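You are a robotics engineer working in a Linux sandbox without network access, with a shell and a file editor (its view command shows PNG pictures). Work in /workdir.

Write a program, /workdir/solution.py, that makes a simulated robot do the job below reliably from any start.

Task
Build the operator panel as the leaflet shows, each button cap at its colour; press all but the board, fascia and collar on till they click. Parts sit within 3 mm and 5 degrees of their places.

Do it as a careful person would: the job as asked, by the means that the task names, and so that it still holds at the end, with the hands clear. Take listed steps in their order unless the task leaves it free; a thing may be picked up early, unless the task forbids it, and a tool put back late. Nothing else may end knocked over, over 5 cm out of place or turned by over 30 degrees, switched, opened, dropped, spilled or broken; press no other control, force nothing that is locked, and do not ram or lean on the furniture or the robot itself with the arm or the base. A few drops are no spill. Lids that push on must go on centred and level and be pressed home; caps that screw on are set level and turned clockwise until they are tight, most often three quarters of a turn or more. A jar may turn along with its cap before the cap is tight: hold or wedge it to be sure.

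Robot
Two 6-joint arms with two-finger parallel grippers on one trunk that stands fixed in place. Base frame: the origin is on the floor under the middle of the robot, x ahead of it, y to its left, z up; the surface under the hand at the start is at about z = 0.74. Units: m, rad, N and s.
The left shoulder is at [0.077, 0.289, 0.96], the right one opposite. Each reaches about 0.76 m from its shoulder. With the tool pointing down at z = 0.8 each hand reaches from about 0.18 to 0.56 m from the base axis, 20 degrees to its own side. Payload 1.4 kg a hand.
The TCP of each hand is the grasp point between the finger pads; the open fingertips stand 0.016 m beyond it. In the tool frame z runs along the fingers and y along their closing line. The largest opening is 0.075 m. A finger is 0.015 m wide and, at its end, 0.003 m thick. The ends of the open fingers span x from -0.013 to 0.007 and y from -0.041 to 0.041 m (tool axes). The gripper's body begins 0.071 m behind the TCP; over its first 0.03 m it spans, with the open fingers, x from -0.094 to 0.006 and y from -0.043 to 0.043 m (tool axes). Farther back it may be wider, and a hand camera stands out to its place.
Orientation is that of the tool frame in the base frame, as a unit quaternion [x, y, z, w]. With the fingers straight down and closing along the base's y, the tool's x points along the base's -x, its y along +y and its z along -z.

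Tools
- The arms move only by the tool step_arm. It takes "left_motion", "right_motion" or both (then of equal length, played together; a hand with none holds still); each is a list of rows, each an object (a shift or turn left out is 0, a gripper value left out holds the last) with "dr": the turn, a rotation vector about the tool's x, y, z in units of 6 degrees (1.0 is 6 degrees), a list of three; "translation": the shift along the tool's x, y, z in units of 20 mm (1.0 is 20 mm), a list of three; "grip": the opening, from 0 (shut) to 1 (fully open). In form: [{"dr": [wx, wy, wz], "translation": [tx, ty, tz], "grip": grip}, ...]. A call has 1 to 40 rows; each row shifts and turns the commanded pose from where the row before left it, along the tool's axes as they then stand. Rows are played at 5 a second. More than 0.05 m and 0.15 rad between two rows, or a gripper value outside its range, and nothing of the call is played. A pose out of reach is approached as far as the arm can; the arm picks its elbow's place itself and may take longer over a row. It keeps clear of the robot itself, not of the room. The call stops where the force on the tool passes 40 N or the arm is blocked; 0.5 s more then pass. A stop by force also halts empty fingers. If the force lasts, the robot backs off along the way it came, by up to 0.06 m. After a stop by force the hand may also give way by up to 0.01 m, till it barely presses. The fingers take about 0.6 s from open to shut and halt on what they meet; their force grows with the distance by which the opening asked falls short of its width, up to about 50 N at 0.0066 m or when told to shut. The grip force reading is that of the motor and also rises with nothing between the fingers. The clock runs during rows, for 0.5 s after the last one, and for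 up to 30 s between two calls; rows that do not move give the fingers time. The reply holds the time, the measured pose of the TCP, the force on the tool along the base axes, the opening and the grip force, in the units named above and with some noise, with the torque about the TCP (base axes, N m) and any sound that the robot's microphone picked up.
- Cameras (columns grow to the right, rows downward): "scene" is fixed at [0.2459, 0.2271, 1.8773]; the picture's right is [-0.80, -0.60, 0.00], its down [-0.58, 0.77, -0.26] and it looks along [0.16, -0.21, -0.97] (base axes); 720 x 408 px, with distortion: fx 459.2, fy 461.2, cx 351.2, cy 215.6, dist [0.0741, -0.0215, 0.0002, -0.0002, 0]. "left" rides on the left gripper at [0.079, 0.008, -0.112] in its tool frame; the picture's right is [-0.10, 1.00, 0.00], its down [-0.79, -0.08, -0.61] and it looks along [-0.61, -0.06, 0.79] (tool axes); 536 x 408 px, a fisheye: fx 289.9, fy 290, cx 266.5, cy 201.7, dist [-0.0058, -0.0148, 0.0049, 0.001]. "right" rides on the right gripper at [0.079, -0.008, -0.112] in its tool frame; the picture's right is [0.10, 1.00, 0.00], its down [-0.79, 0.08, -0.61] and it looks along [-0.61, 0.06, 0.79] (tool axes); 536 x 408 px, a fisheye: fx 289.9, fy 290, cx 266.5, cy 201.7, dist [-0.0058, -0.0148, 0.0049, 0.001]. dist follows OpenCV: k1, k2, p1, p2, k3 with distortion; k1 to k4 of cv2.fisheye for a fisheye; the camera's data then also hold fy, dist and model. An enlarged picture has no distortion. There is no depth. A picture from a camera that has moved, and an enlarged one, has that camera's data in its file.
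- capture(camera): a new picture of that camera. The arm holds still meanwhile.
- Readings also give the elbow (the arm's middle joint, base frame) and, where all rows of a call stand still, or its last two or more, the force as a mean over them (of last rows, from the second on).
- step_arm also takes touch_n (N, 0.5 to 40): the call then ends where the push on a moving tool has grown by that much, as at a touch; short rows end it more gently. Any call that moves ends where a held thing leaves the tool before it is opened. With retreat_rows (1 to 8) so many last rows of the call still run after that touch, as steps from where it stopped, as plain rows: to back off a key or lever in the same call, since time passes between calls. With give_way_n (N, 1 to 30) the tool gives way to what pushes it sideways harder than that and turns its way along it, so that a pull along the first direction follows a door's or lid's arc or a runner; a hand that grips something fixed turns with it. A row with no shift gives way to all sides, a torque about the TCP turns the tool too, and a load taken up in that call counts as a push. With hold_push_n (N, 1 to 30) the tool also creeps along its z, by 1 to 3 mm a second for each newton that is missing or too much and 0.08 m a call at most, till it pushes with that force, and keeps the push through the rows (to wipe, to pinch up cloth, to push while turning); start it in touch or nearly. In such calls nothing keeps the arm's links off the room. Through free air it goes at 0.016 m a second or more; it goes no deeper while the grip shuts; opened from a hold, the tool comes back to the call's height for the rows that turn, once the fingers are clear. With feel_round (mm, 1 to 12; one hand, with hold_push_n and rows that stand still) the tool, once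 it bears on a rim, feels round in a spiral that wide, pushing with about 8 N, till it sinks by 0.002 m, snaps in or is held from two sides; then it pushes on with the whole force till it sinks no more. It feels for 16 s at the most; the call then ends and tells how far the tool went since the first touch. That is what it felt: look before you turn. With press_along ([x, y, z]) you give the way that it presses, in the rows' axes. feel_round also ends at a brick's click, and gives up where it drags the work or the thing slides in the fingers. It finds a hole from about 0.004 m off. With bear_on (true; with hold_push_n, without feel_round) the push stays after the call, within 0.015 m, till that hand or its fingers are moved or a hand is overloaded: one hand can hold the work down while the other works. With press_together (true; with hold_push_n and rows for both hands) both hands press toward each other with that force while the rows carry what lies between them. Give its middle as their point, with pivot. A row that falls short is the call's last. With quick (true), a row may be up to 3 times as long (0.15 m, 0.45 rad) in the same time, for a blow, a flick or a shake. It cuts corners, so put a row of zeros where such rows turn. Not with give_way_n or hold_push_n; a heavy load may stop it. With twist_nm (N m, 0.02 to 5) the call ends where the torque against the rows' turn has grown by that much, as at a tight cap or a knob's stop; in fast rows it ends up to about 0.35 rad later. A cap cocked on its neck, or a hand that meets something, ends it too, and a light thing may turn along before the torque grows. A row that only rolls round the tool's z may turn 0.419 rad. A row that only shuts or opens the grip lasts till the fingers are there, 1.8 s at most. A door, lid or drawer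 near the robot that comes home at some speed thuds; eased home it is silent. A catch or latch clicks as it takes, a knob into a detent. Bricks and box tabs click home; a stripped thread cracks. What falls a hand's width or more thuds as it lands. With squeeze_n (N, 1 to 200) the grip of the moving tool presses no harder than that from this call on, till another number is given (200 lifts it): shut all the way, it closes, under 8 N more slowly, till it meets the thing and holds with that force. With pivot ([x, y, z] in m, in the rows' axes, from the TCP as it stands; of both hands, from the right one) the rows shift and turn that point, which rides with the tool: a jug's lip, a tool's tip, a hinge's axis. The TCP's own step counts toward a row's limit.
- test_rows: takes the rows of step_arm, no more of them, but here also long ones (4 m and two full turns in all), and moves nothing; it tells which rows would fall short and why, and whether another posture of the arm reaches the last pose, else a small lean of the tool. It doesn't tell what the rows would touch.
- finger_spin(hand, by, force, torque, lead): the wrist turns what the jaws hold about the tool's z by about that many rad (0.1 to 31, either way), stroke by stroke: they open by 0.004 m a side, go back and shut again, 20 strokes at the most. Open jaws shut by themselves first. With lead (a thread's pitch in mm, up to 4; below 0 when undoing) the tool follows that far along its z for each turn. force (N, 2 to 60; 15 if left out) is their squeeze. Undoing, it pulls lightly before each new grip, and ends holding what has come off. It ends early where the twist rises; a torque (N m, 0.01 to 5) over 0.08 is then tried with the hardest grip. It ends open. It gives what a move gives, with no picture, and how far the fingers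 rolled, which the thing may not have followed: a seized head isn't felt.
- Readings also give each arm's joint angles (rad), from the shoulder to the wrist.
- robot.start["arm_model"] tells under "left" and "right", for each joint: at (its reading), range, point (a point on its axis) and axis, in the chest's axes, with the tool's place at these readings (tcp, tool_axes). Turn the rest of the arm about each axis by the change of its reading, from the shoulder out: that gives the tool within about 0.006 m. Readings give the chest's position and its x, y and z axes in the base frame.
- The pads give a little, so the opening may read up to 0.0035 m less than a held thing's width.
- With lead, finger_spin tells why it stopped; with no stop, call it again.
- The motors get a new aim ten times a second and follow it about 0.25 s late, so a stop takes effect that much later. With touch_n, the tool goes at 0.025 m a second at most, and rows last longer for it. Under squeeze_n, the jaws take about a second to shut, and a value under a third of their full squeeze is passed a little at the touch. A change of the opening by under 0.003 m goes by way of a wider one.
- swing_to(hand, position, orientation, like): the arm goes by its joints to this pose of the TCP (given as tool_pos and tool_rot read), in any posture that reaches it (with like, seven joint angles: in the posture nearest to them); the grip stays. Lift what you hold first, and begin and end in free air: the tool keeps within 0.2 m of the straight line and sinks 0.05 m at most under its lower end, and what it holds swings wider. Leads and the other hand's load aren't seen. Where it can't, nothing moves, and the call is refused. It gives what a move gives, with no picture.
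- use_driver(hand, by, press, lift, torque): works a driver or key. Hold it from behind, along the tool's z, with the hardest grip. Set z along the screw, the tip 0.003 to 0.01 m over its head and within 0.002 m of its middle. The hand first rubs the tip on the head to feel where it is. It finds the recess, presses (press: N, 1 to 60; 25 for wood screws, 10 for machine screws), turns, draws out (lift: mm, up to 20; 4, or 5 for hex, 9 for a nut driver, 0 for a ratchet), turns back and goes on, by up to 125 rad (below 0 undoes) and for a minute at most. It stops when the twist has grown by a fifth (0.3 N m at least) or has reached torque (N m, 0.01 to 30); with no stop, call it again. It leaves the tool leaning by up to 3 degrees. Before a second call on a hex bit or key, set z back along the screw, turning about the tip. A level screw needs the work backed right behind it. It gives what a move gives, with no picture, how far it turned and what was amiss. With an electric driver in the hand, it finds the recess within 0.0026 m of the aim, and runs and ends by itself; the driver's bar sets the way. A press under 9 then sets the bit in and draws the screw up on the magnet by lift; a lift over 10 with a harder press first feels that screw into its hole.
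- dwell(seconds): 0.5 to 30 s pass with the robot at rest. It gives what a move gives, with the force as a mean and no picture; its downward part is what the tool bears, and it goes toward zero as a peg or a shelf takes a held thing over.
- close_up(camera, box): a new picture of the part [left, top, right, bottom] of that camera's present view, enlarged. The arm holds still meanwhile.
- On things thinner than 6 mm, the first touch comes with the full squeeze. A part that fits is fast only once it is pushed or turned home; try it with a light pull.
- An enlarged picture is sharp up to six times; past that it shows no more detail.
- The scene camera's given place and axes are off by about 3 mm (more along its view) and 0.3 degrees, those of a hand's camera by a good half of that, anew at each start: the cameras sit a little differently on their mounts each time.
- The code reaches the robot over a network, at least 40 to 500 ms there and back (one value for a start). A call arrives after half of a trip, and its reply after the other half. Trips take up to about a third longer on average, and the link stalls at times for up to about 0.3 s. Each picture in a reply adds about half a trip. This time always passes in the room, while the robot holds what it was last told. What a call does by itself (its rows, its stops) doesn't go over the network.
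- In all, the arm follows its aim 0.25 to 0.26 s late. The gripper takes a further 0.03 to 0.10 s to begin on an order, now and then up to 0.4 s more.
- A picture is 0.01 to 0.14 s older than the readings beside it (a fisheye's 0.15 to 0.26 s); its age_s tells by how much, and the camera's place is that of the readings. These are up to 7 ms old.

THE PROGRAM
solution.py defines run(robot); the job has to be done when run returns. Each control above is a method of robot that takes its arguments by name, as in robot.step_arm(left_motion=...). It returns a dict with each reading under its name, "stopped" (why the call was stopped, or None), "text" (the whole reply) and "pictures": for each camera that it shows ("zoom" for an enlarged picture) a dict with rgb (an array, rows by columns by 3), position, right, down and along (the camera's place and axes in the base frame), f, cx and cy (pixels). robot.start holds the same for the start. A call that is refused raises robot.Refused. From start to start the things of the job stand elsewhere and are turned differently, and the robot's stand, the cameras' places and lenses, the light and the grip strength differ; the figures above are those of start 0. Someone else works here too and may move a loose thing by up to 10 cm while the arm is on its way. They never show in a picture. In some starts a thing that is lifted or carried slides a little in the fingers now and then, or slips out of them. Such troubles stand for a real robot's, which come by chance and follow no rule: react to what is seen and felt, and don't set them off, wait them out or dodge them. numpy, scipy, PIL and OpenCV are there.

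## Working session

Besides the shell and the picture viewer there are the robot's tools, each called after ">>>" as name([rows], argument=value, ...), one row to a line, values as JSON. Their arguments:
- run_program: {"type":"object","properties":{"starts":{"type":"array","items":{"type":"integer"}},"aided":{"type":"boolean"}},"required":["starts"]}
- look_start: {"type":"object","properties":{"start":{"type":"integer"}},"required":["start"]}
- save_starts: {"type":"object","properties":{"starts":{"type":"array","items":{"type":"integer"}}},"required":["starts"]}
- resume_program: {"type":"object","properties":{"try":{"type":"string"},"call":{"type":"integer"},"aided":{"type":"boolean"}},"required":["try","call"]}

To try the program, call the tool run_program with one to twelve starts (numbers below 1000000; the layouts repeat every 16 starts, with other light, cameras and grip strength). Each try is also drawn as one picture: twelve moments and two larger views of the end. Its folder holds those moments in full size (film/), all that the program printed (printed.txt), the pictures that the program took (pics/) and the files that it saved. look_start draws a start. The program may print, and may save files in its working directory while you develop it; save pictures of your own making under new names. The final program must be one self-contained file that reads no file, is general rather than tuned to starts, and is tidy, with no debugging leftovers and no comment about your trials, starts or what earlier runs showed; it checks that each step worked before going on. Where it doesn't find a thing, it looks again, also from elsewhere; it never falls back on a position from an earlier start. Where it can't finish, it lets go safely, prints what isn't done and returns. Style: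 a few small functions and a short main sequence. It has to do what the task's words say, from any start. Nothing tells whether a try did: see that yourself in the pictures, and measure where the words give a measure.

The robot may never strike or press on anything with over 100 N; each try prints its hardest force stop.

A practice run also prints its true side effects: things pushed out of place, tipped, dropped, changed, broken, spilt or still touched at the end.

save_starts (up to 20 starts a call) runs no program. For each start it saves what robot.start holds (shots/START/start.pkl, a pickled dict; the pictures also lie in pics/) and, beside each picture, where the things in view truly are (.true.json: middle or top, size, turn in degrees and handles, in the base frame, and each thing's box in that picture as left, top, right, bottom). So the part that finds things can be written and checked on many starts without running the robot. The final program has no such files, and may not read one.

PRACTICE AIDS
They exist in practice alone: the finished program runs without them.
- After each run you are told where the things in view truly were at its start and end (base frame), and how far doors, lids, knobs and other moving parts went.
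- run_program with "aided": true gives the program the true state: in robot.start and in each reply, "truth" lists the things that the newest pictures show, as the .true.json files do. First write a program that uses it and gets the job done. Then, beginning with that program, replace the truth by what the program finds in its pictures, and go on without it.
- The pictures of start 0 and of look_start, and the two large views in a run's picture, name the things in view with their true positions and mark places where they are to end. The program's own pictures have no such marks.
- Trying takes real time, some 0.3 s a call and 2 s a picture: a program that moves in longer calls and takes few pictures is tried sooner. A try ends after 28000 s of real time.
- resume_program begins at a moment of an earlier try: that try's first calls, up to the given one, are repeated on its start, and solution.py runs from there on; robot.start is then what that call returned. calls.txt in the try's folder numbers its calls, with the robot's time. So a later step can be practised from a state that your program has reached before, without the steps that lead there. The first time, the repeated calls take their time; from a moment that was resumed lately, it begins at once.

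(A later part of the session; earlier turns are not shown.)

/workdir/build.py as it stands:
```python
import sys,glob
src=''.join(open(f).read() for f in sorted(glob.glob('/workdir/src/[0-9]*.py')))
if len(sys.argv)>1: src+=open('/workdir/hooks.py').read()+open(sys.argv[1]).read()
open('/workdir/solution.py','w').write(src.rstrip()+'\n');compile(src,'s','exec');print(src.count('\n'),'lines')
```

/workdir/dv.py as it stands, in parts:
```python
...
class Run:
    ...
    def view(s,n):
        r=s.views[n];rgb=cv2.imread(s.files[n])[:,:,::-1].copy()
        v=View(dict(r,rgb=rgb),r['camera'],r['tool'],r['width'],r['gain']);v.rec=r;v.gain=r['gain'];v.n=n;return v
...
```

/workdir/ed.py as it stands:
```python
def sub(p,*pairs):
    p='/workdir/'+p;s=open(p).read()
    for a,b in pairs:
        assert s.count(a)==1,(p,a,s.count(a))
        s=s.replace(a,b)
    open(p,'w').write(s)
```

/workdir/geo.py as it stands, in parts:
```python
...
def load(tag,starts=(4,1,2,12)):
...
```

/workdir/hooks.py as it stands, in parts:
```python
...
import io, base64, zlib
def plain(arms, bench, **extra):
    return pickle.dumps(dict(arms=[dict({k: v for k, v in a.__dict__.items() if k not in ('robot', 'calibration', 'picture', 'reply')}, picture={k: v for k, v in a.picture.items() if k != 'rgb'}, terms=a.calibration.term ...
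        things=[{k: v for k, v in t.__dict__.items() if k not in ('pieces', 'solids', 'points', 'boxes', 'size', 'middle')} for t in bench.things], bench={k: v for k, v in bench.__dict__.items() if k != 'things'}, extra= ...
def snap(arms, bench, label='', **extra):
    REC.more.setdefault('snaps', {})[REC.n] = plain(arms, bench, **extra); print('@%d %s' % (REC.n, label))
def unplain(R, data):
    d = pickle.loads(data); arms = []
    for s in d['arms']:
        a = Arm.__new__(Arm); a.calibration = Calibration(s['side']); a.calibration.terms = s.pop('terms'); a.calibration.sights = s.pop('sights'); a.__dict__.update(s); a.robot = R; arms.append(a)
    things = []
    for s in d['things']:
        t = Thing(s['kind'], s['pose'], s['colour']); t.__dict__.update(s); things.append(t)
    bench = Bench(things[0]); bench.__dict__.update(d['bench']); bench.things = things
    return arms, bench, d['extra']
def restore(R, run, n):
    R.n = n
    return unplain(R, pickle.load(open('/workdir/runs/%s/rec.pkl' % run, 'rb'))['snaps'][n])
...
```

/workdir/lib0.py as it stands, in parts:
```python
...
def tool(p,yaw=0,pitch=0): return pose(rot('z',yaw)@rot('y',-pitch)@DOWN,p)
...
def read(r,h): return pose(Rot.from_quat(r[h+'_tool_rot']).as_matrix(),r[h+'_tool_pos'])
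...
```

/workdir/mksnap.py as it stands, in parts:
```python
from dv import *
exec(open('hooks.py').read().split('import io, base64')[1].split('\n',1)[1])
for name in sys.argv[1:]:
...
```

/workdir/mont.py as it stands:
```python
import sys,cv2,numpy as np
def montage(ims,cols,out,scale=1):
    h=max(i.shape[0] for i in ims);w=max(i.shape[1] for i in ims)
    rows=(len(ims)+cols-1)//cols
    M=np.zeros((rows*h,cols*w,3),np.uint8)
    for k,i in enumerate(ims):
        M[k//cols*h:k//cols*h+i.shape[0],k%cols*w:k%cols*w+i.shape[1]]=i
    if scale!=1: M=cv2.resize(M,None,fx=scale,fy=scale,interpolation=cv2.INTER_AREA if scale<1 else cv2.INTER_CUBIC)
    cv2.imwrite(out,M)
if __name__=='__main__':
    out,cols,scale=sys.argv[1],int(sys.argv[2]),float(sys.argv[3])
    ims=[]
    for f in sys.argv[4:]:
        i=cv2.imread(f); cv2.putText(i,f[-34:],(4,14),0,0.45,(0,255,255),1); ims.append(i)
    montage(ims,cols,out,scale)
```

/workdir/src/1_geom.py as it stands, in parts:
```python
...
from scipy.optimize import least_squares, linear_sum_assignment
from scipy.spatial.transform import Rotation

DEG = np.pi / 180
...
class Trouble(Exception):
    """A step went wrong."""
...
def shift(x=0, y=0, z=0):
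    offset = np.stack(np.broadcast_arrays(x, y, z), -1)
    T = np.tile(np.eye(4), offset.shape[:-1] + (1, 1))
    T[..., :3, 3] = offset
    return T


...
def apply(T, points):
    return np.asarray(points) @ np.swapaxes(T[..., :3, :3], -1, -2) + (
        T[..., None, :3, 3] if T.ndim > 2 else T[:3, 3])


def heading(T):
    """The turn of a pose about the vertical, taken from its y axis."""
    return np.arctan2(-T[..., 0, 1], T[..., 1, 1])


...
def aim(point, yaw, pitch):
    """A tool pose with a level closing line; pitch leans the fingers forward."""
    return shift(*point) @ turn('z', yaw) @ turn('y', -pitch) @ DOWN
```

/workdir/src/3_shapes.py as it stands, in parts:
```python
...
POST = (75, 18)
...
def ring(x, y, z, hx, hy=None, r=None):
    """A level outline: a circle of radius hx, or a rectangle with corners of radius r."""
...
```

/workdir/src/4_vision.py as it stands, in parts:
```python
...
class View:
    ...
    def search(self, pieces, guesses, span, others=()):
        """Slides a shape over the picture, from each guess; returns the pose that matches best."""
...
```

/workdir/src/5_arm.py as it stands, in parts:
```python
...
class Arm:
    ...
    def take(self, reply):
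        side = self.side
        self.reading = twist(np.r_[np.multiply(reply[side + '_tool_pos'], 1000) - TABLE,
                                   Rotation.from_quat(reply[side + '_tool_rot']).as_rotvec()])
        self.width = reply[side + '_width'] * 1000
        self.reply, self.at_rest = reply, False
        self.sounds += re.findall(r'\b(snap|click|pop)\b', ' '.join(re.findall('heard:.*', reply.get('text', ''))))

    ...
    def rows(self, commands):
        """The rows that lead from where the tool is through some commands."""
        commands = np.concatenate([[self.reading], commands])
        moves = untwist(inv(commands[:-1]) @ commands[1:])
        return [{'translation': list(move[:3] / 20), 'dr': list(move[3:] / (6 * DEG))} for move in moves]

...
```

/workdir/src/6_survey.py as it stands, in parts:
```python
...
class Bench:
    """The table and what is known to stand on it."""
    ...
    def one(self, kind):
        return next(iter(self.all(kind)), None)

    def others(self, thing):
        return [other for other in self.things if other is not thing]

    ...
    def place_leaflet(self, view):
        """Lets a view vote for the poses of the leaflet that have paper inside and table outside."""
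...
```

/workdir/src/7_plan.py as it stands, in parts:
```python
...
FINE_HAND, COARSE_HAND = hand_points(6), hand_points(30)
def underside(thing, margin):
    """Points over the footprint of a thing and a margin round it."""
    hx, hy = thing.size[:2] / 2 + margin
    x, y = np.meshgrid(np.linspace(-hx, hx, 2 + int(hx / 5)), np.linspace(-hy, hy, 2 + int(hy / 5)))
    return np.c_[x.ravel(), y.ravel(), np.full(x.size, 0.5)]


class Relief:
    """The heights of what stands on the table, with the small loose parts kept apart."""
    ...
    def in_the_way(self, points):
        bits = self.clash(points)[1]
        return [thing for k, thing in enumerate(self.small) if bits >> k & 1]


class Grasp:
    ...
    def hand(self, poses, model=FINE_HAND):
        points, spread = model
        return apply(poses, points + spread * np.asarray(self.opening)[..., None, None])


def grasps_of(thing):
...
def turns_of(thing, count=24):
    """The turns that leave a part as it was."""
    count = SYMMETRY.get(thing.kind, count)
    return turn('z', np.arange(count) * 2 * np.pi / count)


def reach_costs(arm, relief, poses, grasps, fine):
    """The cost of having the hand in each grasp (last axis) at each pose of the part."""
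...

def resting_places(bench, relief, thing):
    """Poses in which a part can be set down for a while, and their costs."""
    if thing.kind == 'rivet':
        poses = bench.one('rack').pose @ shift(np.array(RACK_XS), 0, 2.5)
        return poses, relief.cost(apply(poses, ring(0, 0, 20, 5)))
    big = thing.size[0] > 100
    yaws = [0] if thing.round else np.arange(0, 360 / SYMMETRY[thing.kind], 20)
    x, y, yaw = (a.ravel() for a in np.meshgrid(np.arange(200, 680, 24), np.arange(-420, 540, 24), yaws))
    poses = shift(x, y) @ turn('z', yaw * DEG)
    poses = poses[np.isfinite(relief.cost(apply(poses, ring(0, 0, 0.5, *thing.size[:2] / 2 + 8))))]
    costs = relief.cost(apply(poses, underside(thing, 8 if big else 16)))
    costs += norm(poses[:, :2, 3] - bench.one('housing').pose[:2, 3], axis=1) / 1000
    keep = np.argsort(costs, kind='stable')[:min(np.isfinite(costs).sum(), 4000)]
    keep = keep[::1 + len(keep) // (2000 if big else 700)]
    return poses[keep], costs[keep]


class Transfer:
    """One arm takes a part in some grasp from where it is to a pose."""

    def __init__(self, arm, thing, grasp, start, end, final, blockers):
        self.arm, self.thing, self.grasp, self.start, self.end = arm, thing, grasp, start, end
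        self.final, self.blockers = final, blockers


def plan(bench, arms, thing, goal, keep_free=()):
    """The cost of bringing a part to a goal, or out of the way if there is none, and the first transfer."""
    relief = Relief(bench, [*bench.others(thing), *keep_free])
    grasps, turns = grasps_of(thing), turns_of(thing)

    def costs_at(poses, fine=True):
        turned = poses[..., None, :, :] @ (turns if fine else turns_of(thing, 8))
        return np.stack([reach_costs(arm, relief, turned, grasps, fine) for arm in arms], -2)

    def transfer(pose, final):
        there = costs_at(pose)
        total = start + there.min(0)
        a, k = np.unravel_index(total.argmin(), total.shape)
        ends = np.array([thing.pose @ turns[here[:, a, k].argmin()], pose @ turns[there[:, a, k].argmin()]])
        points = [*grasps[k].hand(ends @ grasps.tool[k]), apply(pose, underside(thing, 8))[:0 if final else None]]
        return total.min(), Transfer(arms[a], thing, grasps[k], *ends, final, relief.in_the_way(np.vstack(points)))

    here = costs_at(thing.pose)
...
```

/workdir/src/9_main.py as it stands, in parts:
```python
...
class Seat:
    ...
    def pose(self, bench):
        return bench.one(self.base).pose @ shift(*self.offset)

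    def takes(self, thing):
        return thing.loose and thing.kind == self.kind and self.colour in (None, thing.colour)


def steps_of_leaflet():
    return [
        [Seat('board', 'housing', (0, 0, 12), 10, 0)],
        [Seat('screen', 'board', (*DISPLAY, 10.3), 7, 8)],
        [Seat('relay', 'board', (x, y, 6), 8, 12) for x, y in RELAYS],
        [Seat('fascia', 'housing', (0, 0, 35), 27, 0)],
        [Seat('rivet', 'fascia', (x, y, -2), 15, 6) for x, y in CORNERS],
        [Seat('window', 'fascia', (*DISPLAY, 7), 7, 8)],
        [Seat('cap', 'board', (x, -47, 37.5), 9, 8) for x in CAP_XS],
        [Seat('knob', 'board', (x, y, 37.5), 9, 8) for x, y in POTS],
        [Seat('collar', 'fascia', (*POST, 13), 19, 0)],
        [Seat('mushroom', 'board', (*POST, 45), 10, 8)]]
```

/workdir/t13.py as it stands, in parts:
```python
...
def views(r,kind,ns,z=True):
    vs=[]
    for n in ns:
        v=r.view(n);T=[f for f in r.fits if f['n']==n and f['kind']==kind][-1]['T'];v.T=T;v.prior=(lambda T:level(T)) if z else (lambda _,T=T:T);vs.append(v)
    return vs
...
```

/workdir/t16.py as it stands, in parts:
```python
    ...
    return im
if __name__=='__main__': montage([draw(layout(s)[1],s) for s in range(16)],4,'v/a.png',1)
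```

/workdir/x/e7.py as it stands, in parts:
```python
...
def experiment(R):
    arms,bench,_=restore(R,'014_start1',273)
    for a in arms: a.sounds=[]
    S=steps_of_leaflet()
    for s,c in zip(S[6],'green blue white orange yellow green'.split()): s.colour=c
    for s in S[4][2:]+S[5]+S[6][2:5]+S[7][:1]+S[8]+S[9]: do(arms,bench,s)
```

>>> run_program(starts=[21,24,25,26,27,28,29,30,31])

```text
start 21: the program ran to its end; ended at 167 s after 139 calls; force stops 0; side effects: none; picture: runs/021_start21/film.png
truly, at the start (base frame, m): green circuit board middle [0.637, 0.398, 0.767], turned 44.0 degrees; black fascia middle [0.647, -0.313, 0.747], turned 11.0 degrees; yellow collar middle [0.338, -0.382, 0.744], turned -8.0 degrees; orange relay middle [0.658, 0.135, 0.749], turned -15.0 degrees; orange relay middle [0.313, 0.108, 0.749], turned -95.0 degrees; blue screen middle [0.364, 0.371, 0.747], turned 119.0 degrees; grey push rivet middle [0.569, 0.196, 0.753], turned -159.0 degrees; grey push rivet middle [0.531, 0.248, 0.753], turned -180.0 degrees; grey push rivet middle [0.565, -0.142, 0.753], turned -55.0 degrees; grey push rivet middle [0.4, -0.056, 0.753], turned 162.0 degrees; white glass window middle [0.414, 0.239, 0.747], turned -81.0 degrees; green button cap middle [0.325, -0.293, 0.748], turned 142.0 degrees; blue button cap middle [0.486, -0.307, 0.748], turned 46.0 degrees; white button cap middle [0.343, -0.084, 0.748], turned -41.0 degrees; orange button cap middle [0.446, -0.175, 0.748], turned 52.0 degrees; yellow button cap middle [0.433, -0.304, 0.748], turned -142.0 degrees
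truly, at the end (base frame, m): green circuit board middle [0.637, 0.398, 0.767], turned 44.0 degrees; black fascia middle [0.647, -0.313, 0.747], turned 11.0 degrees; yellow collar middle [0.338, -0.382, 0.744], turned -8.0 degrees; orange relay middle [0.658, 0.135, 0.749], turned -15.0 degrees; orange relay middle [0.313, 0.108, 0.749], turned -95.0 degrees; blue screen middle [0.364, 0.371, 0.747], turned 119.0 degrees; grey push rivet middle [0.569, 0.196, 0.753], turned -159.0 degrees; grey push rivet middle [0.531, 0.248, 0.753], turned -180.0 degrees; grey push rivet middle [0.565, -0.142, 0.753], turned -55.0 degrees; grey push rivet middle [0.4, -0.056, 0.753], turned 162.0 degrees; white glass window middle [0.414, 0.239, 0.747], turned -81.0 degrees; green button cap middle [0.325, -0.293, 0.748], turned 142.0 degrees; blue button cap middle [0.486, -0.307, 0.748], turned 46.0 degrees; white button cap middle [0.343, -0.084, 0.748], turned -41.0 degrees; orange button cap middle [0.446, -0.175, 0.748], turned 52.0 degrees; yellow button cap middle [0.433, -0.304, 0.748], turned -142.0 degrees
left [0.06 0.74 3.82] 9 [0.71 0.3  0.33 0.13 0.09 0.1 ]
right [-3.25 -1.3   1.74] 9 [0.46 0.87 0.25 0.16 0.1  0.13]
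23 []
23 [] ['blue', 'green', 'green', 'orange', 'white', 'yellow']
@139 surveyed
calls 139 real 321 wait 296

start 24: the program ran to its end; ended at 208 s after 143 calls; force stops 0; side effects: none; picture: runs/021_start24/film.png
truly, at the start (base frame, m): green circuit board middle [0.513, 0.364, 0.767], turned -105.0 degrees; black fascia middle [0.491, -0.269, 0.747], turned -111.0 degrees; yellow collar middle [0.312, -0.177, 0.744], turned 31.0 degrees; orange relay middle [0.35, 0.417, 0.749], turned -89.0 degrees; orange relay middle [0.378, 0.467, 0.749], turned 134.0 degrees; blue screen middle [0.245, 0.463, 0.747], turned 38.0 degrees; grey push rivet middle [0.247, 0.269, 0.753], turned 40.0 degrees; grey push rivet middle [0.237, -0.147, 0.753], turned 103.0 degrees; grey push rivet middle [0.311, 0.092, 0.753], turned 159.0 degrees; grey push rivet middle [0.425, -0.08, 0.753], turned -134.0 degrees; white glass window middle [0.344, 0.313, 0.747], turned 29.0 degrees; green button cap middle [0.339, -0.269, 0.748], turned -174.0 degrees; blue button cap middle [0.213, -0.364, 0.748], turned 6.0 degrees; white button cap middle [0.349, -0.069, 0.748], turned -163.0 degrees; orange button cap middle [0.234, -0.21, 0.748], turned -77.0 degrees; yellow button cap middle [0.275, -0.292, 0.748], turned -84.0 degrees
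truly, at the end (base frame, m): green circuit board middle [0.513, 0.364, 0.767], turned -105.0 degrees; black fascia middle [0.491, -0.269, 0.747], turned -111.0 degrees; yellow collar middle [0.312, -0.177, 0.744], turned 31.0 degrees; orange relay middle [0.35, 0.417, 0.749], turned -89.0 degrees; orange relay middle [0.378, 0.467, 0.749], turned 134.0 degrees; blue screen middle [0.245, 0.463, 0.747], turned 38.0 degrees; grey push rivet middle [0.247, 0.269, 0.753], turned 40.0 degrees; grey push rivet middle [0.237, -0.147, 0.753], turned 103.0 degrees; grey push rivet middle [0.311, 0.092, 0.753], turned 159.0 degrees; grey push rivet middle [0.425, -0.08, 0.753], turned -134.0 degrees; white glass window middle [0.344, 0.313, 0.747], turned 29.0 degrees; green button cap middle [0.339, -0.269, 0.748], turned -174.0 degrees; blue button cap middle [0.213, -0.364, 0.748], turned 6.0 degrees; white button cap middle [0.349, -0.069, 0.748], turned -163.0 degrees; orange button cap middle [0.234, -0.21, 0.748], turned -77.0 degrees; yellow button cap middle [0.275, -0.292, 0.748], turned -84.0 degrees
left [-2.83 -0.62  2.  ] 9 [1.07 1.07 0.52 0.32 0.09 0.13]
right [-1.35 -1.21  0.77] 9 [0.48 0.47 0.29 0.08 0.07 0.12]
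23 []
23 [] ['blue', 'green', 'green', 'orange', 'white', 'yellow']
@143 surveyed
calls 143 real 360 wait 335

start 25: the program ran to its end; ended at 161 s after 140 calls; force stops 0; side effects: none; picture: runs/021_start25/film.png
truly, at the start (base frame, m): green circuit board middle [0.656, 0.435, 0.767], turned -16.0 degrees; black fascia middle [0.575, -0.276, 0.747], turned -92.0 degrees; yellow collar middle [0.356, -0.241, 0.744], turned -127.0 degrees; orange relay middle [0.507, 0.216, 0.749], turned -152.0 degrees; orange relay middle [0.472, 0.305, 0.749], turned -109.0 degrees; blue screen middle [0.379, 0.158, 0.747], turned -179.0 degrees; grey push rivet middle [0.407, 0.276, 0.753], turned -140.0 degrees; grey push rivet middle [0.411, 0.232, 0.753], turned 36.0 degrees; grey push rivet middle [0.544, 0.299, 0.753], turned 95.0 degrees; grey push rivet middle [0.514, -0.115, 0.753], turned 173.0 degrees; white glass window middle [0.47, 0.404, 0.747], turned 109.0 degrees; green button cap middle [0.46, -0.197, 0.748], turned -126.0 degrees; blue button cap middle [0.415, -0.365, 0.748], turned 123.0 degrees; white button cap middle [0.422, -0.099, 0.748], turned -74.0 degrees; orange button cap middle [0.421, -0.263, 0.748], turned 34.0 degrees; yellow button cap middle [0.406, -0.328, 0.748], turned 94.0 degrees
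truly, at the end (base frame, m): green circuit board middle [0.656, 0.435, 0.767], turned -16.0 degrees; black fascia middle [0.575, -0.276, 0.747], turned -92.0 degrees; yellow collar middle [0.356, -0.241, 0.744], turned -127.0 degrees; orange relay middle [0.507, 0.216, 0.749], turned -152.0 degrees; orange relay middle [0.472, 0.305, 0.749], turned -109.0 degrees; blue screen middle [0.379, 0.158, 0.747], turned -179.0 degrees; grey push rivet middle [0.407, 0.276, 0.753], turned -140.0 degrees; grey push rivet middle [0.411, 0.232, 0.753], turned 36.0 degrees; grey push rivet middle [0.544, 0.299, 0.753], turned 95.0 degrees; grey push rivet middle [0.514, -0.115, 0.753], turned 173.0 degrees; white glass window middle [0.47, 0.404, 0.747], turned 109.0 degrees; green button cap middle [0.46, -0.197, 0.748], turned -126.0 degrees; blue button cap middle [0.415, -0.365, 0.748], turned 123.0 degrees; white button cap middle [0.422, -0.099, 0.748], turned -74.0 degrees; orange button cap middle [0.421, -0.263, 0.748], turned 34.0 degrees; yellow button cap middle [0.406, -0.328, 0.748], turned 94.0 degrees
left [ 0.28 -0.62 -0.88] 9 [0.62 0.21 0.12 0.05 0.08 0.07]
right [-0.61  0.6   1.01] 9 [0.4  0.51 0.24 0.16 0.08 0.08]
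23 []
23 [] ['blue', 'green', 'green', 'orange', 'white', 'yellow']
@140 surveyed
calls 140 real 319 wait 292

start 26: the program ran to its end; ended at 151 s after 140 calls; force stops 0; side effects: none; picture: runs/021_start26/film.png
truly, at the start (base frame, m): green circuit board middle [0.686, 0.407, 0.767], turned -103.0 degrees; black fascia middle [0.566, -0.165, 0.747], turned -81.0 degrees; yellow collar middle [0.338, -0.337, 0.744], turned -48.0 degrees; orange relay middle [0.502, 0.546, 0.749], turned -162.0 degrees; orange relay middle [0.36, 0.175, 0.749], turned 104.0 degrees; blue screen middle [0.436, 0.429, 0.747], turned 65.0 degrees; grey push rivet middle [0.563, -0.005, 0.753], turned 100.0 degrees; grey push rivet middle [0.597, 0.088, 0.753], turned -67.0 degrees; grey push rivet middle [0.319, 0.283, 0.753], turned 4.0 degrees; grey push rivet middle [0.278, 0.292, 0.753], turned 113.0 degrees; white glass window middle [0.304, 0.462, 0.747], turned -104.0 degrees; green button cap middle [0.317, -0.128, 0.748], turned -96.0 degrees; blue button cap middle [0.419, -0.288, 0.748], turned -92.0 degrees; white button cap middle [0.384, -0.012, 0.748], turned -20.0 degrees; orange button cap middle [0.326, 0.018, 0.748], turned -17.0 degrees; yellow button cap middle [0.413, -0.106, 0.748], turned -130.0 degrees
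truly, at the end (base frame, m): green circuit board middle [0.686, 0.407, 0.767], turned -103.0 degrees; black fascia middle [0.566, -0.165, 0.747], turned -81.0 degrees; yellow collar middle [0.338, -0.337, 0.744], turned -48.0 degrees; orange relay middle [0.502, 0.546, 0.749], turned -162.0 degrees; orange relay middle [0.36, 0.175, 0.749], turned 104.0 degrees; blue screen middle [0.436, 0.429, 0.747], turned 65.0 degrees; grey push rivet middle [0.563, -0.005, 0.753], turned 100.0 degrees; grey push rivet middle [0.597, 0.088, 0.753], turned -67.0 degrees; grey push rivet middle [0.319, 0.283, 0.753], turned 4.0 degrees; grey push rivet middle [0.278, 0.292, 0.753], turned 113.0 degrees; white glass window middle [0.304, 0.462, 0.747], turned -104.0 degrees; green button cap middle [0.317, -0.128, 0.748], turned -96.0 degrees; blue button cap middle [0.419, -0.288, 0.748], turned -92.0 degrees; white button cap middle [0.384, -0.012, 0.748], turned -20.0 degrees; orange button cap middle [0.326, 0.018, 0.748], turned -17.0 degrees; yellow button cap middle [0.413, -0.106, 0.748], turned -130.0 degrees
left [ 1.82 -0.3   0.66] 9 [0.53 0.55 0.19 0.11 0.07 0.09]
right [ 0.57 -0.18  1.4 ] 9 [0.49 0.6  0.44 0.15 0.07 0.1 ]
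23 []
23 [] ['blue', 'green', 'green', 'orange', 'white', 'yellow']
@140 surveyed
calls 140 real 314 wait 288

start 27: the program ran to its end; ended at 154 s after 137 calls; force stops 0; side effects: none; picture: runs/021_start27/film.png
truly, at the start (base frame, m): green circuit board middle [0.559, 0.249, 0.767], turned -93.0 degrees; black fascia middle [0.572, -0.422, 0.747], turned -77.0 degrees; yellow collar middle [0.338, -0.465, 0.744], turned 6.0 degrees; orange relay middle [0.396, 0.059, 0.749], turned 41.0 degrees; orange relay middle [0.362, 0.162, 0.749], turned 180.0 degrees; blue screen middle [0.303, 0.204, 0.747], turned -96.0 degrees; grey push rivet middle [0.437, 0.201, 0.753], turned 102.0 degrees; grey push rivet middle [0.353, 0.118, 0.753], turned 27.0 degrees; grey push rivet middle [0.42, -0.22, 0.753], turned -32.0 degrees; grey push rivet middle [0.396, 0.238, 0.753], turned -95.0 degrees; white glass window middle [0.38, 0.361, 0.747], turned 75.0 degrees; green button cap middle [0.527, -0.238, 0.748], turned 169.0 degrees; blue button cap middle [0.403, -0.315, 0.748], turned 70.0 degrees; white button cap middle [0.386, -0.132, 0.748], turned 106.0 degrees; orange button cap middle [0.432, -0.271, 0.748], turned -171.0 degrees; yellow button cap middle [0.361, -0.338, 0.748], turned -107.0 degrees
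truly, at the end (base frame, m): green circuit board middle [0.559, 0.249, 0.767], turned -93.0 degrees; black fascia middle [0.572, -0.422, 0.747], turned -77.0 degrees; yellow collar middle [0.338, -0.465, 0.744], turned 6.0 degrees; orange relay middle [0.396, 0.059, 0.749], turned 41.0 degrees; orange relay middle [0.362, 0.162, 0.749], turned 180.0 degrees; blue screen middle [0.303, 0.204, 0.747], turned -96.0 degrees; grey push rivet middle [0.437, 0.201, 0.753], turned 102.0 degrees; grey push rivet middle [0.353, 0.118, 0.753], turned 27.0 degrees; grey push rivet middle [0.42, -0.22, 0.753], turned -32.0 degrees; grey push rivet middle [0.396, 0.238, 0.753], turned -95.0 degrees; white glass window middle [0.38, 0.361, 0.747], turned 75.0 degrees; green button cap middle [0.527, -0.238, 0.748], turned 169.0 degrees; blue button cap middle [0.403, -0.315, 0.748], turned 70.0 degrees; white button cap middle [0.386, -0.132, 0.748], turned 106.0 degrees; orange button cap middle [0.432, -0.271, 0.748], turned -171.0 degrees; yellow button cap middle [0.361, -0.338, 0.748], turned -107.0 degrees
left [-1.21 -0.75  1.91] 9 [0.47 0.42 0.14 0.13 0.08 0.08]
right [-0.23 -1.81  0.89] 9 [0.45 0.6  0.3  0.09 0.05 0.1 ]
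23 []
23 [] ['blue', 'green', 'green', 'orange', 'white', 'yellow']
@137 surveyed
calls 137 real 310 wait 286

start 28: the program ran to its end; ended at 188 s after 136 calls; force stops 0; side effects: none; picture: runs/021_start28/film.png
truly, at the start (base frame, m): green circuit board middle [0.497, 0.564, 0.767], turned -93.0 degrees; black fascia middle [0.559, -0.163, 0.747], turned -117.0 degrees; yellow collar middle [0.284, -0.112, 0.744], turned 99.0 degrees; orange relay middle [0.594, 0.268, 0.749], turned -96.0 degrees; orange relay middle [0.261, 0.136, 0.749], turned 76.0 degrees; blue screen middle [0.539, 0.352, 0.747], turned 22.0 degrees; grey push rivet middle [0.351, 0.436, 0.753], turned -124.0 degrees; grey push rivet middle [0.344, -0.153, 0.753], turned 141.0 degrees; grey push rivet middle [0.267, 0.294, 0.753], turned -157.0 degrees; grey push rivet middle [0.361, 0.157, 0.753], turned 123.0 degrees; white glass window middle [0.377, 0.354, 0.747], turned 7.0 degrees; green button cap middle [0.389, -0.167, 0.748], turned -139.0 degrees; blue button cap middle [0.535, -0.345, 0.748], turned 54.0 degrees; white button cap middle [0.296, 0.014, 0.748], turned -60.0 degrees; orange button cap middle [0.306, -0.183, 0.748], turned -112.0 degrees; yellow button cap middle [0.37, -0.285, 0.748], turned 47.0 degrees
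truly, at the end (base frame, m): green circuit board middle [0.497, 0.564, 0.767], turned -93.0 degrees; black fascia middle [0.559, -0.163, 0.747], turned -117.0 degrees; yellow collar middle [0.284, -0.112, 0.744], turned 99.0 degrees; orange relay middle [0.594, 0.268, 0.749], turned -96.0 degrees; orange relay middle [0.261, 0.136, 0.749], turned 76.0 degrees; blue screen middle [0.539, 0.352, 0.747], turned 22.0 degrees; grey push rivet middle [0.351, 0.436, 0.753], turned -124.0 degrees; grey push rivet middle [0.344, -0.153, 0.753], turned 141.0 degrees; grey push rivet middle [0.267, 0.294, 0.753], turned -157.0 degrees; grey push rivet middle [0.361, 0.157, 0.753], turned 123.0 degrees; white glass window middle [0.377, 0.354, 0.747], turned 7.0 degrees; green button cap middle [0.389, -0.167, 0.748], turned -139.0 degrees; blue button cap middle [0.535, -0.345, 0.748], turned 54.0 degrees; white button cap middle [0.296, 0.014, 0.748], turned -60.0 degrees; orange button cap middle [0.306, -0.183, 0.748], turned -112.0 degrees; yellow button cap middle [0.37, -0.285, 0.748], turned 47.0 degrees
left [-1.98 -0.13  1.75] 9 [0.74 0.42 0.29 0.07 0.09 0.11]
right [0.38 1.23 0.16] 9 [0.83 0.59 0.15 0.08 0.11 0.11]
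23 []
23 [] ['blue', 'green', 'green', 'orange', 'white', 'yellow']
@136 surveyed
calls 136 real 345 wait 312

start 29: the program ran to its end; ended at 167 s after 130 calls; force stops 0; side effects: none; picture: runs/021_start29/film.png
truly, at the start (base frame, m): green circuit board middle [0.741, 0.467, 0.767], turned -60.0 degrees; black fascia middle [0.688, -0.14, 0.747], turned 74.0 degrees; yellow collar middle [0.417, 0.167, 0.744], turned -162.0 degrees; orange relay middle [0.52, 0.364, 0.749], turned -72.0 degrees; orange relay middle [0.466, 0.517, 0.749], turned -82.0 degrees; blue screen middle [0.512, 0.434, 0.747], turned 89.0 degrees; grey push rivet middle [0.477, 0.273, 0.753], turned 111.0 degrees; grey push rivet middle [0.416, -0.061, 0.753], turned -84.0 degrees; grey push rivet middle [0.577, 0.346, 0.753], turned -159.0 degrees; grey push rivet middle [0.461, 0.022, 0.753], turned 162.0 degrees; white glass window middle [0.426, 0.388, 0.747], turned 102.0 degrees; green button cap middle [0.546, -0.271, 0.748], turned 108.0 degrees; blue button cap middle [0.437, -0.314, 0.748], turned -35.0 degrees; white button cap middle [0.505, -0.02, 0.748], turned 103.0 degrees; orange button cap middle [0.526, -0.149, 0.748], turned 108.0 degrees; yellow button cap middle [0.45, -0.14, 0.748], turned -87.0 degrees
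truly, at the end (base frame, m): green circuit board middle [0.741, 0.467, 0.767], turned -60.0 degrees; black fascia middle [0.688, -0.14, 0.747], turned 74.0 degrees; yellow collar middle [0.417, 0.167, 0.744], turned -162.0 degrees; orange relay middle [0.52, 0.364, 0.749], turned -72.0 degrees; orange relay middle [0.466, 0.517, 0.749], turned -82.0 degrees; blue screen middle [0.512, 0.434, 0.747], turned 89.0 degrees; grey push rivet middle [0.477, 0.273, 0.753], turned 111.0 degrees; grey push rivet middle [0.416, -0.061, 0.753], turned -84.0 degrees; grey push rivet middle [0.577, 0.346, 0.753], turned -159.0 degrees; grey push rivet middle [0.461, 0.022, 0.753], turned 162.0 degrees; white glass window middle [0.426, 0.388, 0.747], turned 102.0 degrees; green button cap middle [0.546, -0.271, 0.748], turned 108.0 degrees; blue button cap middle [0.437, -0.314, 0.748], turned -35.0 degrees; white button cap middle [0.505, -0.02, 0.748], turned 103.0 degrees; orange button cap middle [0.526, -0.149, 0.748], turned 108.0 degrees; yellow button cap middle [0.45, -0.14, 0.748], turned -87.0 degrees
left [-0.84 -0.3   0.15] 9 [1.09 0.56 0.34 0.08 0.08 0.12]
right [-0.86 -0.08 -1.18] 9 [1.04 0.97 0.54 0.22 0.03 0.11]
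23 []
23 [] ['blue', 'green', 'green', 'orange', 'white', 'yellow']
@130 surveyed
calls 130 real 307 wait 284

start 30: the program ran to its end; ended at 165 s after 138 calls; force stops 0; side effects: none; picture: runs/021_start30/film.png
truly, at the start (base frame, m): green circuit board middle [0.524, 0.503, 0.767], turned -94.0 degrees; black fascia middle [0.608, -0.093, 0.747], turned -64.0 degrees; yellow collar middle [0.306, -0.194, 0.744], turned -23.0 degrees; orange relay middle [0.339, 0.501, 0.749], turned -97.0 degrees; orange relay middle [0.298, 0.479, 0.749], turned -72.0 degrees; blue screen middle [0.364, 0.568, 0.747], turned -152.0 degrees; grey push rivet middle [0.362, 0.104, 0.753], turned 27.0 degrees; grey push rivet middle [0.601, 0.118, 0.753], turned 49.0 degrees; grey push rivet middle [0.541, 0.365, 0.753], turned 97.0 degrees; grey push rivet middle [0.27, 0.146, 0.753], turned -160.0 degrees; white glass window middle [0.371, 0.392, 0.747], turned 67.0 degrees; green button cap middle [0.398, -0.13, 0.748], turned -116.0 degrees; blue button cap middle [0.287, -0.101, 0.748], turned -142.0 degrees; white button cap middle [0.418, 0.044, 0.748], turned 144.0 degrees; orange button cap middle [0.329, -0.025, 0.748], turned -69.0 degrees; yellow button cap middle [0.286, -0.051, 0.748], turned -46.0 degrees
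truly, at the end (base frame, m): green circuit board middle [0.524, 0.503, 0.767], turned -94.0 degrees; black fascia middle [0.608, -0.093, 0.747], turned -64.0 degrees; yellow collar middle [0.306, -0.194, 0.744], turned -23.0 degrees; orange relay middle [0.339, 0.501, 0.749], turned -97.0 degrees; orange relay middle [0.298, 0.479, 0.749], turned -72.0 degrees; blue screen middle [0.364, 0.568, 0.747], turned -152.0 degrees; grey push rivet middle [0.362, 0.104, 0.753], turned 27.0 degrees; grey push rivet middle [0.601, 0.118, 0.753], turned 49.0 degrees; grey push rivet middle [0.541, 0.365, 0.753], turned 97.0 degrees; grey push rivet middle [0.27, 0.146, 0.753], turned -160.0 degrees; white glass window middle [0.371, 0.392, 0.747], turned 67.0 degrees; green button cap middle [0.398, -0.13, 0.748], turned -116.0 degrees; blue button cap middle [0.287, -0.101, 0.748], turned -142.0 degrees; white button cap middle [0.418, 0.044, 0.748], turned 144.0 degrees; orange button cap middle [0.329, -0.025, 0.748], turned -69.0 degrees; yellow button cap middle [0.286, -0.051, 0.748], turned -46.0 degrees
left [-0.61  1.22  0.66] 9 [0.6  0.27 0.16 0.1  0.07 0.07]
right [-0.95 -0.09  0.58] 9 [0.66 0.62 0.37 0.13 0.06 0.09]
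23 []
23 [] ['blue', 'green', 'green', 'orange', 'white', 'yellow']
@138 surveyed
calls 138 real 327 wait 300

start 31: the program ran to its end; ended at 182 s after 140 calls; force stops 0; side effects: none; picture: runs/021_start31/film.png
truly, at the start (base frame, m): green circuit board middle [0.625, 0.365, 0.767], turned -90.0 degrees; black fascia middle [0.602, -0.244, 0.747], turned -10.0 degrees; yellow collar middle [0.385, -0.026, 0.744], turned -68.0 degrees; orange relay middle [0.503, 0.476, 0.749], turned 72.0 degrees; orange relay middle [0.316, 0.081, 0.749], turned 1.0 degrees; blue screen middle [0.348, 0.278, 0.747], turned -89.0 degrees; grey push rivet middle [0.408, 0.159, 0.753], turned -95.0 degrees; grey push rivet middle [0.365, 0.357, 0.753], turned 37.0 degrees; grey push rivet middle [0.389, 0.202, 0.753], turned -79.0 degrees; grey push rivet middle [0.313, -0.033, 0.753], turned 20.0 degrees; white glass window middle [0.471, 0.317, 0.747], turned -10.0 degrees; green button cap middle [0.443, -0.196, 0.748], turned -62.0 degrees; blue button cap middle [0.35, -0.309, 0.748], turned -60.0 degrees; white button cap middle [0.542, -0.068, 0.748], turned -55.0 degrees; orange button cap middle [0.361, -0.17, 0.748], turned -76.0 degrees; yellow button cap middle [0.414, -0.324, 0.748], turned 87.0 degrees
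truly, at the end (base frame, m): green circuit board middle [0.625, 0.365, 0.767], turned -90.0 degrees; black fascia middle [0.602, -0.244, 0.747], turned -10.0 degrees; yellow collar middle [0.385, -0.026, 0.744], turned -68.0 degrees; orange relay middle [0.503, 0.476, 0.749], turned 72.0 degrees; orange relay middle [0.316, 0.081, 0.749], turned 1.0 degrees; blue screen middle [0.348, 0.278, 0.747], turned -89.0 degrees; grey push rivet middle [0.408, 0.159, 0.753], turned -95.0 degrees; grey push rivet middle [0.365, 0.357, 0.753], turned 37.0 degrees; grey push rivet middle [0.389, 0.202, 0.753], turned -79.0 degrees; grey push rivet middle [0.313, -0.033, 0.753], turned 20.0 degrees; white glass window middle [0.471, 0.317, 0.747], turned -10.0 degrees; green button cap middle [0.443, -0.196, 0.748], turned -62.0 degrees; blue button cap middle [0.35, -0.309, 0.748], turned -60.0 degrees; white button cap middle [0.542, -0.068, 0.748], turned -55.0 degrees; orange button cap middle [0.361, -0.17, 0.748], turned -76.0 degrees; yellow button cap middle [0.414, -0.324, 0.748], turned 87.0 degrees
left [ 0.16 -1.51 -0.1 ] 9 [0.68 0.51 0.21 0.09 0.11 0.08]
right [-2.67 -1.76  1.17] 9 [0.33 0.47 0.51 0.11 0.05 0.09]
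23 []
23 [] ['blue', 'green', 'green', 'orange', 'white', 'yellow']
@140 surveyed
calls 140 real 345 wait 309
```

```bash
cd /workdir; python - <<'EOF'
from ed import sub
sub('src/7_plan.py',
('''def resting_places(bench, relief, thing):
    """Poses in which a part can be set down for a while, and their costs."""''',
'''def resting_places(bench, relief, thing, keep_free):
    """Poses in which a part can be set down for a while, away from some points, and their costs."""'''),
('''    poses = poses[np.isfinite(relief.cost(apply(poses, ring(0, 0, 0.5, *thing.size[:2] / 2 + 8))))]
''','''    poses = poses[np.isfinite(relief.cost(apply(poses, ring(0, 0, 0.5, *thing.size[:2] / 2 + 8))))]
    if len(keep_free):
        poses = poses[KDTree(keep_free[:, :2]).query(poses[:, :2, 3])[0] > norm(thing.size[:2]) / 2 + 15]
'''),
('''    """One arm takes a part in some grasp from where it is to a pose."""

    def __init__(self, arm, thing, grasp, start, end, final, blockers):
        self.arm, self.thing, self.grasp, self.start, self.end = arm, thing, grasp, start, end
        self.final, self.blockers = final, blockers
''','''    """One arm takes a part in some grasp from where it is to a pose; room is the space that takes."""

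    def __init__(self, arm, thing, grasp, start, end, final, relief):
        self.arm, self.thing, self.grasp, self.start, self.end, self.final = arm, thing, grasp, start, end, final
        points = np.vstack([*grasp.hand(np.array([start, end]) @ grasp.tool), apply(end, underside(thing, 8))])
        self.room, self.blockers = points[points[:, 2] < 35], relief.in_the_way(points)
'''),
("Relief(bench, [*bench.others(thing), *keep_free])","Relief(bench, bench.others(thing))"),
('''        points = [*grasps[k].hand(ends @ grasps.tool[k]), apply(pose, underside(thing, 8))[:0 if final else None]]
        return total.min(), Transfer(arms[a], thing, grasps[k], *ends, final, relief.in_the_way(np.vstack(points)))
''','''        return total.min(), Transfer(arms[a], thing, grasps[k], *ends, final, relief)
'''),
("resting_places(bench, relief, thing)\n","resting_places(bench, relief, thing, keep_free)\n"))
sub('src/1_geom.py',("from scipy.spatial.transform","from scipy.spatial import KDTree\nfrom scipy.spatial.transform"))
s=open('src/9_main.py').read()
s+='''

def cleared(arms, bench, move):
    """A transfer, or the one that first has to take something out of its way."""
    keep_free = np.zeros((0, 3))
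    for _ in range(4):
        if not move.blockers:
            return move
        blocker, keep_free = move.blockers[0], np.r_[keep_free, move.room]
        cost, move = plan(bench, arms, blocker, None, keep_free)
        if cost == np.inf:
            break
    raise Trouble(f'the {blocker} cannot be taken out of the way')


def next_transfer(arms, bench, seats):
    """Shares out the parts among some seats; returns one seat and the next transfer toward it."""
    parts = [thing for thing in bench.things if any(seat.takes(thing) for seat in seats)]
    plans = {(i, j): plan(bench, arms, part, seat.pose(bench))
             for i, seat in enumerate(seats) for j, part in enumerate(parts) if seat.takes(part)}
    costs = np.full((len(seats), len(parts)), 99.0)
    for pair, (cost, _) in plans.items():
        costs[pair] = min(cost, 99)
    pairs = [pair for pair in zip(*linear_sum_assignment(costs)) if costs[pair] < 99]
    if not pairs:
        raise Trouble(f'no {seats[0].kind} can be brought to its place')
    pair = min(pairs, key=lambda pair: costs[pair])
    return seats[pair[0]], cleared(arms, bench, plans[pair][1])
'''
s=s.replace("(x, -47, 37.5), 9, 8)","(x, -47, 37.5), 11, 13)").replace("(*POST, 45), 10, 8)","(*POST, 45), 10, 15)").replace("(x, y, 37.5), 9, 8)","(x, y, 37.5), 10, 10)")
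open('src/9_main.py','w').write(s)
EOF
cat > t5.py <<'EOF'
from dv import *
import time
src=open('hooks.py').read();exec(src[src.index('def unplain'):src.index('def restore')])
def layout(s):
    f=sorted(glob.glob(f'runs/0[12][19]_start{s+16}/rec.pkl'))[-1];d=pickle.load(open(f,'rb'));arms,B,_=unplain(None,list(d['snaps'].values())[-1])
    if '019' in f:
        r=Run(f.split('/')[1]);C=Bench(B.things[0]);[C.place_leaflet(r.view(n)) for n,v in r.views.items() if v['caller'].startswith('scan')];B.one('leaflet').pose=C.one('leaflet').pose
    return arms,B
def cached(s):
    import os
    if not os.path.exists(f'v/lay{s}.pkl'):
        exec(src[src.index('def plain'):src.index('def snap')],globals());open(f'v/lay{s}.pkl','wb').write(plain(*layout(s)))
    return unplain(None,open(f'v/lay{s}.pkl','rb').read())[:2]
def desc(m):
    g=m.grasp.tool;return '%s%s p%.0f w%.0f'%(m.arm.side[0],'!' if m.final else '(%.0f,%.0f,%.0f)'%(*m.end[:2,3],heading(m.end)/DEG),np.degrees(np.arccos(-g[2,2])),m.grasp.width)
def simulate(arms,B,verbose=True):
    out=[];n=0;S=steps_of_leaflet()
    for s,c in zip(S[6],'green blue white orange yellow green'.split()): s.colour=c
    for seats in S:
        txt=[];kind=seats[0].kind;k=0
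        while seats:
            try:
                k+=1
                if k>16: raise Trouble('LOOP')
                seat,m=next_transfer(arms,B,seats);n+=1;m.thing.pose=m.end
                if m.thing.kind!=kind: txt.append('[%s]'%m.thing.kind)
                elif not m.final or kind in('window','screen','board','fascia'): txt.append(desc(m))
                if m.final: m.thing.loose=False;seats.remove(seat)
            except Trouble as e:
                txt.append('FAIL '+str(e));seat=seats.pop();t=[t for t in B.things if seat.takes(t)][0]
                if verbose: why(B,arms,t,seat.pose(B))
                t.pose=seat.pose(B);t.loose=False
        if txt: out.append(kind+':'+' '.join(txt))
    return n,out
def why(B,arms,t,goal):
    rel=Relief(B,B.others(t));G=grasps_of(t);tu=turns_of(t);o=[]
    class Free:
        cost=staticmethod(lambda p:np.zeros(p.shape[:-2]))
    for name,P in(('start',t.pose),('end',goal)):
        for a in arms:
            c=reach_costs(a,rel,P@tu,G,True).min(0);c0=reach_costs(a,Free,P@tu,G,True).min(0)
            f=lambda c:' '.join('w%.0f:%d..%d'%(w,*np.percentile([np.degrees(np.arccos(-g[2,2])).round() for g in G.tool[np.isfinite(c)&(G.width==w)]],[0,100])) for w in np.unique(G.width[np.isfinite(c)]))
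            o.append(f'{name} {a.side[0]} ok[{f(c)}] reach[{f(c0)}]')
    print('  ',t.kind,t.pose[:2,3].round(),'%.0f'%(heading(t.pose)/DEG),'->',goal[:2,3].round(),'; '.join(o))
if __name__=='__main__':
  for s in map(int,sys.argv[1:]):
    arms,B=cached(s);t0=time.time();n,out=simulate(arms,B)
    print(s,n,'%.0fs'%(time.time()-t0),' | '.join(out),flush=True)
EOF
export OMP_NUM_THREADS=1; (python t5.py 0 1 2 3 4 5 6 7 > v/p0.txt 2>&1 &  python t5.py 8 9 10 11 12 13 14 15 > v/p1.txt 2>&1; wait); cat v/p0.txt v/p1.txt
```

```text
   relay [639.  43.] 2 -> [499.  95.] start l ok[] reach[w18:40..60]; start r ok[] reach[w18:50..60]; end l ok[w18:0..45 w22:0..35] reach[w18:0..60 w22:0..60]; end r ok[w18:35..45 w22:30..35] reach[w18:35..60 w22:30..60]
0 19 8s board:l! p10 w34 | screen:r! p40 w32 | relay:FAIL no relay can be brought to its place | fascia:r! p50 w70 | window:l! p25 w48
   window [216. 346.] 25 -> [427. 152.] start l ok[] reach[w48:0..25]; start r ok[] reach[]; end l ok[w48:0..60] reach[w48:0..60]; end r ok[w48:35..60] reach[w48:35..60]
1 19 12s board:l! p10 w34 | screen:l! p5 w32 | fascia:l! p45 w70 | window:FAIL no window can be brought to its place
   relay [709. 174.] 37 -> [558. -10.] start l ok[] reach[w18:50..60 w22:55..60]; start r ok[] reach[]; end l ok[w18:30..40 w22:20..35] reach[w18:30..60 w22:20..60]; end r ok[w18:55..55 w22:30..35] reach[w18:40..60 w22:30..60]
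   fascia [ 632. -180.] 20 -> [575.  35.] start l ok[] reach[w70:45..60]; start r ok[w35:20..50 w70:0..45] reach[w35:20..60 w70:0..55]; end l ok[w70:20..55] reach[w70:20..60]; end r ok[] reach[]
   rivet [700.  12.] 162 -> [642. -71.] start l ok[] reach[w14:50..60]; start r ok[] reach[w14:60..60]; end l ok[w14:45..55] reach[w14:45..60]; end r ok[w14:35..60] reach[w14:35..60]
2 33 22s board:l! p25 w34 | screen:l! p50 w32 | relay:FAIL no relay can be brought to its place | fascia:r(656,-180,-0) p35 w70 r(632,-180,20) p30 w35 r(632,-180,20) p20 w35 r(632,-180,20) p20 w35 r(632,-180,20) p20 w35 r(632,-180,20) p20 w35 r(632,-180,20) p20 w35 r(632,-180,20) p20 w35 r(632,-180,20) p20 w35 r(632,-180,20) p20 w35 r(632,-180,20) p20 w35 r(632,-180,20) p20 w35 r(632,-180,20) p20 w35 r(632,-180,20) p20 w35 r(632,-180,20) p20 w35 r(632,-180,20) p20 w35 FAIL LOOP | rivet:FAIL no rivet can be brought to its place | window:l! p50 w48
3 21 12s board:l! p5 w34 | screen:l! p5 w32 | fascia:r(536,-252,140) p10 w70 r! p40 w35 | window:l! p0 w48
   knob [ 183. -352.] 72 -> [432. 202.] start l ok[] reach[w22:55..60]; start r ok[] reach[w22:0..60]; end l ok[w22:0..60] reach[w22:0..60]; end r ok[w22:40..60] reach[w22:40..60]
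4 19 13s board:l! p10 w34 | screen:l! p5 w32 | fascia:r! p35 w35 | window:l! p0 w48 | knob:FAIL no knob can be brought to its place
5 22 11s board:l! p15 w47 | screen:l! p30 w32 | fascia:[window] r(392,324,80) p45 w35 l! p45 w35 | window:l! p30 w48
   rivet [732.   1.] 172 -> [ 646. -130.] start l ok[] reach[w14:50..60]; start r ok[] reach[]; end l ok[w14:50..50] reach[w14:50..60]; end r ok[w14:30..60] reach[w14:30..60]
6 21 11s board:l(632,300,-120) p15 w15 l! p15 w34 | screen:l! p30 w72 | fascia:r(656,-300,-80) p40 w70 r! p50 w70 | rivet:FAIL no rivet can be brought to its place | window:l! p50 w48
   knob [637.  47.] 5 -> [543. 120.] start l ok[] reach[w22:35..60]; start r ok[] reach[w22:50..60]; end l ok[w22:0..60] reach[w22:0..60]; end r ok[w22:45..60] reach[w22:45..60]
7 22 13s board:l! p40 w15 | screen:l! p35 w72 | fascia:[knob] [mushroom] r(560,-180,-0) p35 w70 l! p45 w35 | window:l! p25 w48 | knob:FAIL no knob can be brought to its place
8 20 10s board:l! p10 w34 | screen:l! p5 w32 | fascia:r! p35 w35 | window:l! p5 w48
9 24 13s board:l! p20 w34 | screen:l! p15 w72 | fascia:[rivet] [rivet] [rivet] r(416,252,-0) p45 w70 l! p40 w35 | window:l! p20 w48
10 21 11s board:l! p25 w34 | screen:l! p5 w32 | fascia:r(560,-156,-100) p30 w70 l! p45 w70 | window:l! p5 w48
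11 20 11s board:l! p10 w34 | screen:r! p30 w32 | fascia:r! p40 w70 | window:l! p35 w48
12 20 10s board:l! p10 w34 | screen:l! p10 w32 | fascia:l! p50 w70 | window:l! p5 w48
   window [424. 375.] 102 -> [634. 147.] start l ok[w48:0..45] reach[w48:0..50]; start r ok[] reach[]; end l ok[] reach[]; end r ok[] reach[]
13 24 14s board:l! p40 w34 | screen:l! p30 w72 | fascia:[cap] [knob] r(632,-132,-0) p45 w35 l(608,444,-0) p50 w35 l! p25 w70 | window:FAIL no window can be brought to its place | cap:r(488,12,30) p20 w18
14 20 11s board:l! p10 w34 | screen:l! p5 w32 | fascia:l! p50 w70 | window:l! p0 w48
15 22 12s board:l! p15 w34 | screen:l! p10 w32 | fascia:[cap] r(536,-204,-40) p15 w35 l! p45 w35 | window:l! p10 w48
```

```bash
cd /workdir && ls runs/021_start30/film | head -20; python - <<'EOF'
import cv2,glob
from mont import montage
f=sorted(glob.glob('/workdir/runs/021_start30/film/*'));print(cv2.imread(f[0]).shape)
montage([cv2.imread(x) for x in (f[3],f[-1])]+[cv2.imread('/workdir/shots/1/pics/000_scene.png')],3,'v/a.png',.9)
EOF
```

```text
00_0s.png
01_11s.png
02_28s.png
03_40s.png
04_54s.png
05_72s.png
06_83s.png
07_101s.png
08_113s.png
09_128s.png
10_151s.png
11_165s.png
(400, 640, 3)
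```

View /workdir/v/a.png

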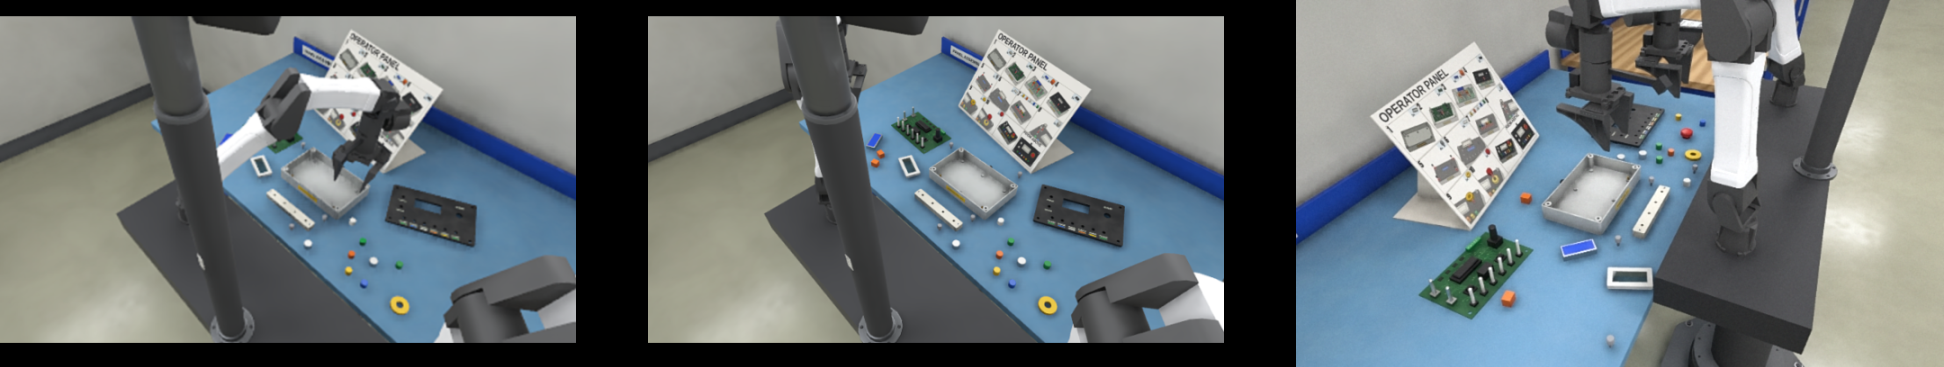

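```bash
cd /workdir && cat > x/e11.py <<'EOF'
def experiment(R):
    arms,bench,_=restore(R,'019_start17',98);a=arms[0];a.take(R.dwell(seconds=.5));out=open('o.txt','w')
    print(a.calibration.parts(a.calibration.terms)[2][:3,3],a.calibration.terms[:6])
    for y,yaw,pitch,z in ((300,0,0,15),(300,0,-10,15),(300,0,10,15),(150,0,0,15),(150,-45,0,15),(420,0,0,15),(480,0,0,15),(360,25,0,15),(360,25,0,60),(360,25,0,110),(300,60,0,15),(300,90,0,15),(300,-90,0,15)):
        xs=np.arange(300,139,-6);P=np.array([aim((x,y,z),yaw*DEG,pitch*DEG) for x in xs])
        r=R.test_rows(left_motion=a.rows(np.r_[[shift(z=100)@P[0]],P]));t=r['text'];print(t,file=out)
        m=re.search(r'row (\d+)',t);k=int(m.group(1))-2 if m else -1
        print(y,yaw,pitch,z,'x',xs[k],'min hand x %.0f'%apply(P[k],FINE_HAND[0])[:,0].min(),t[:90].replace('\n',' '))
EOF
python build.py x/e11.py
```

```text
1475 lines
```

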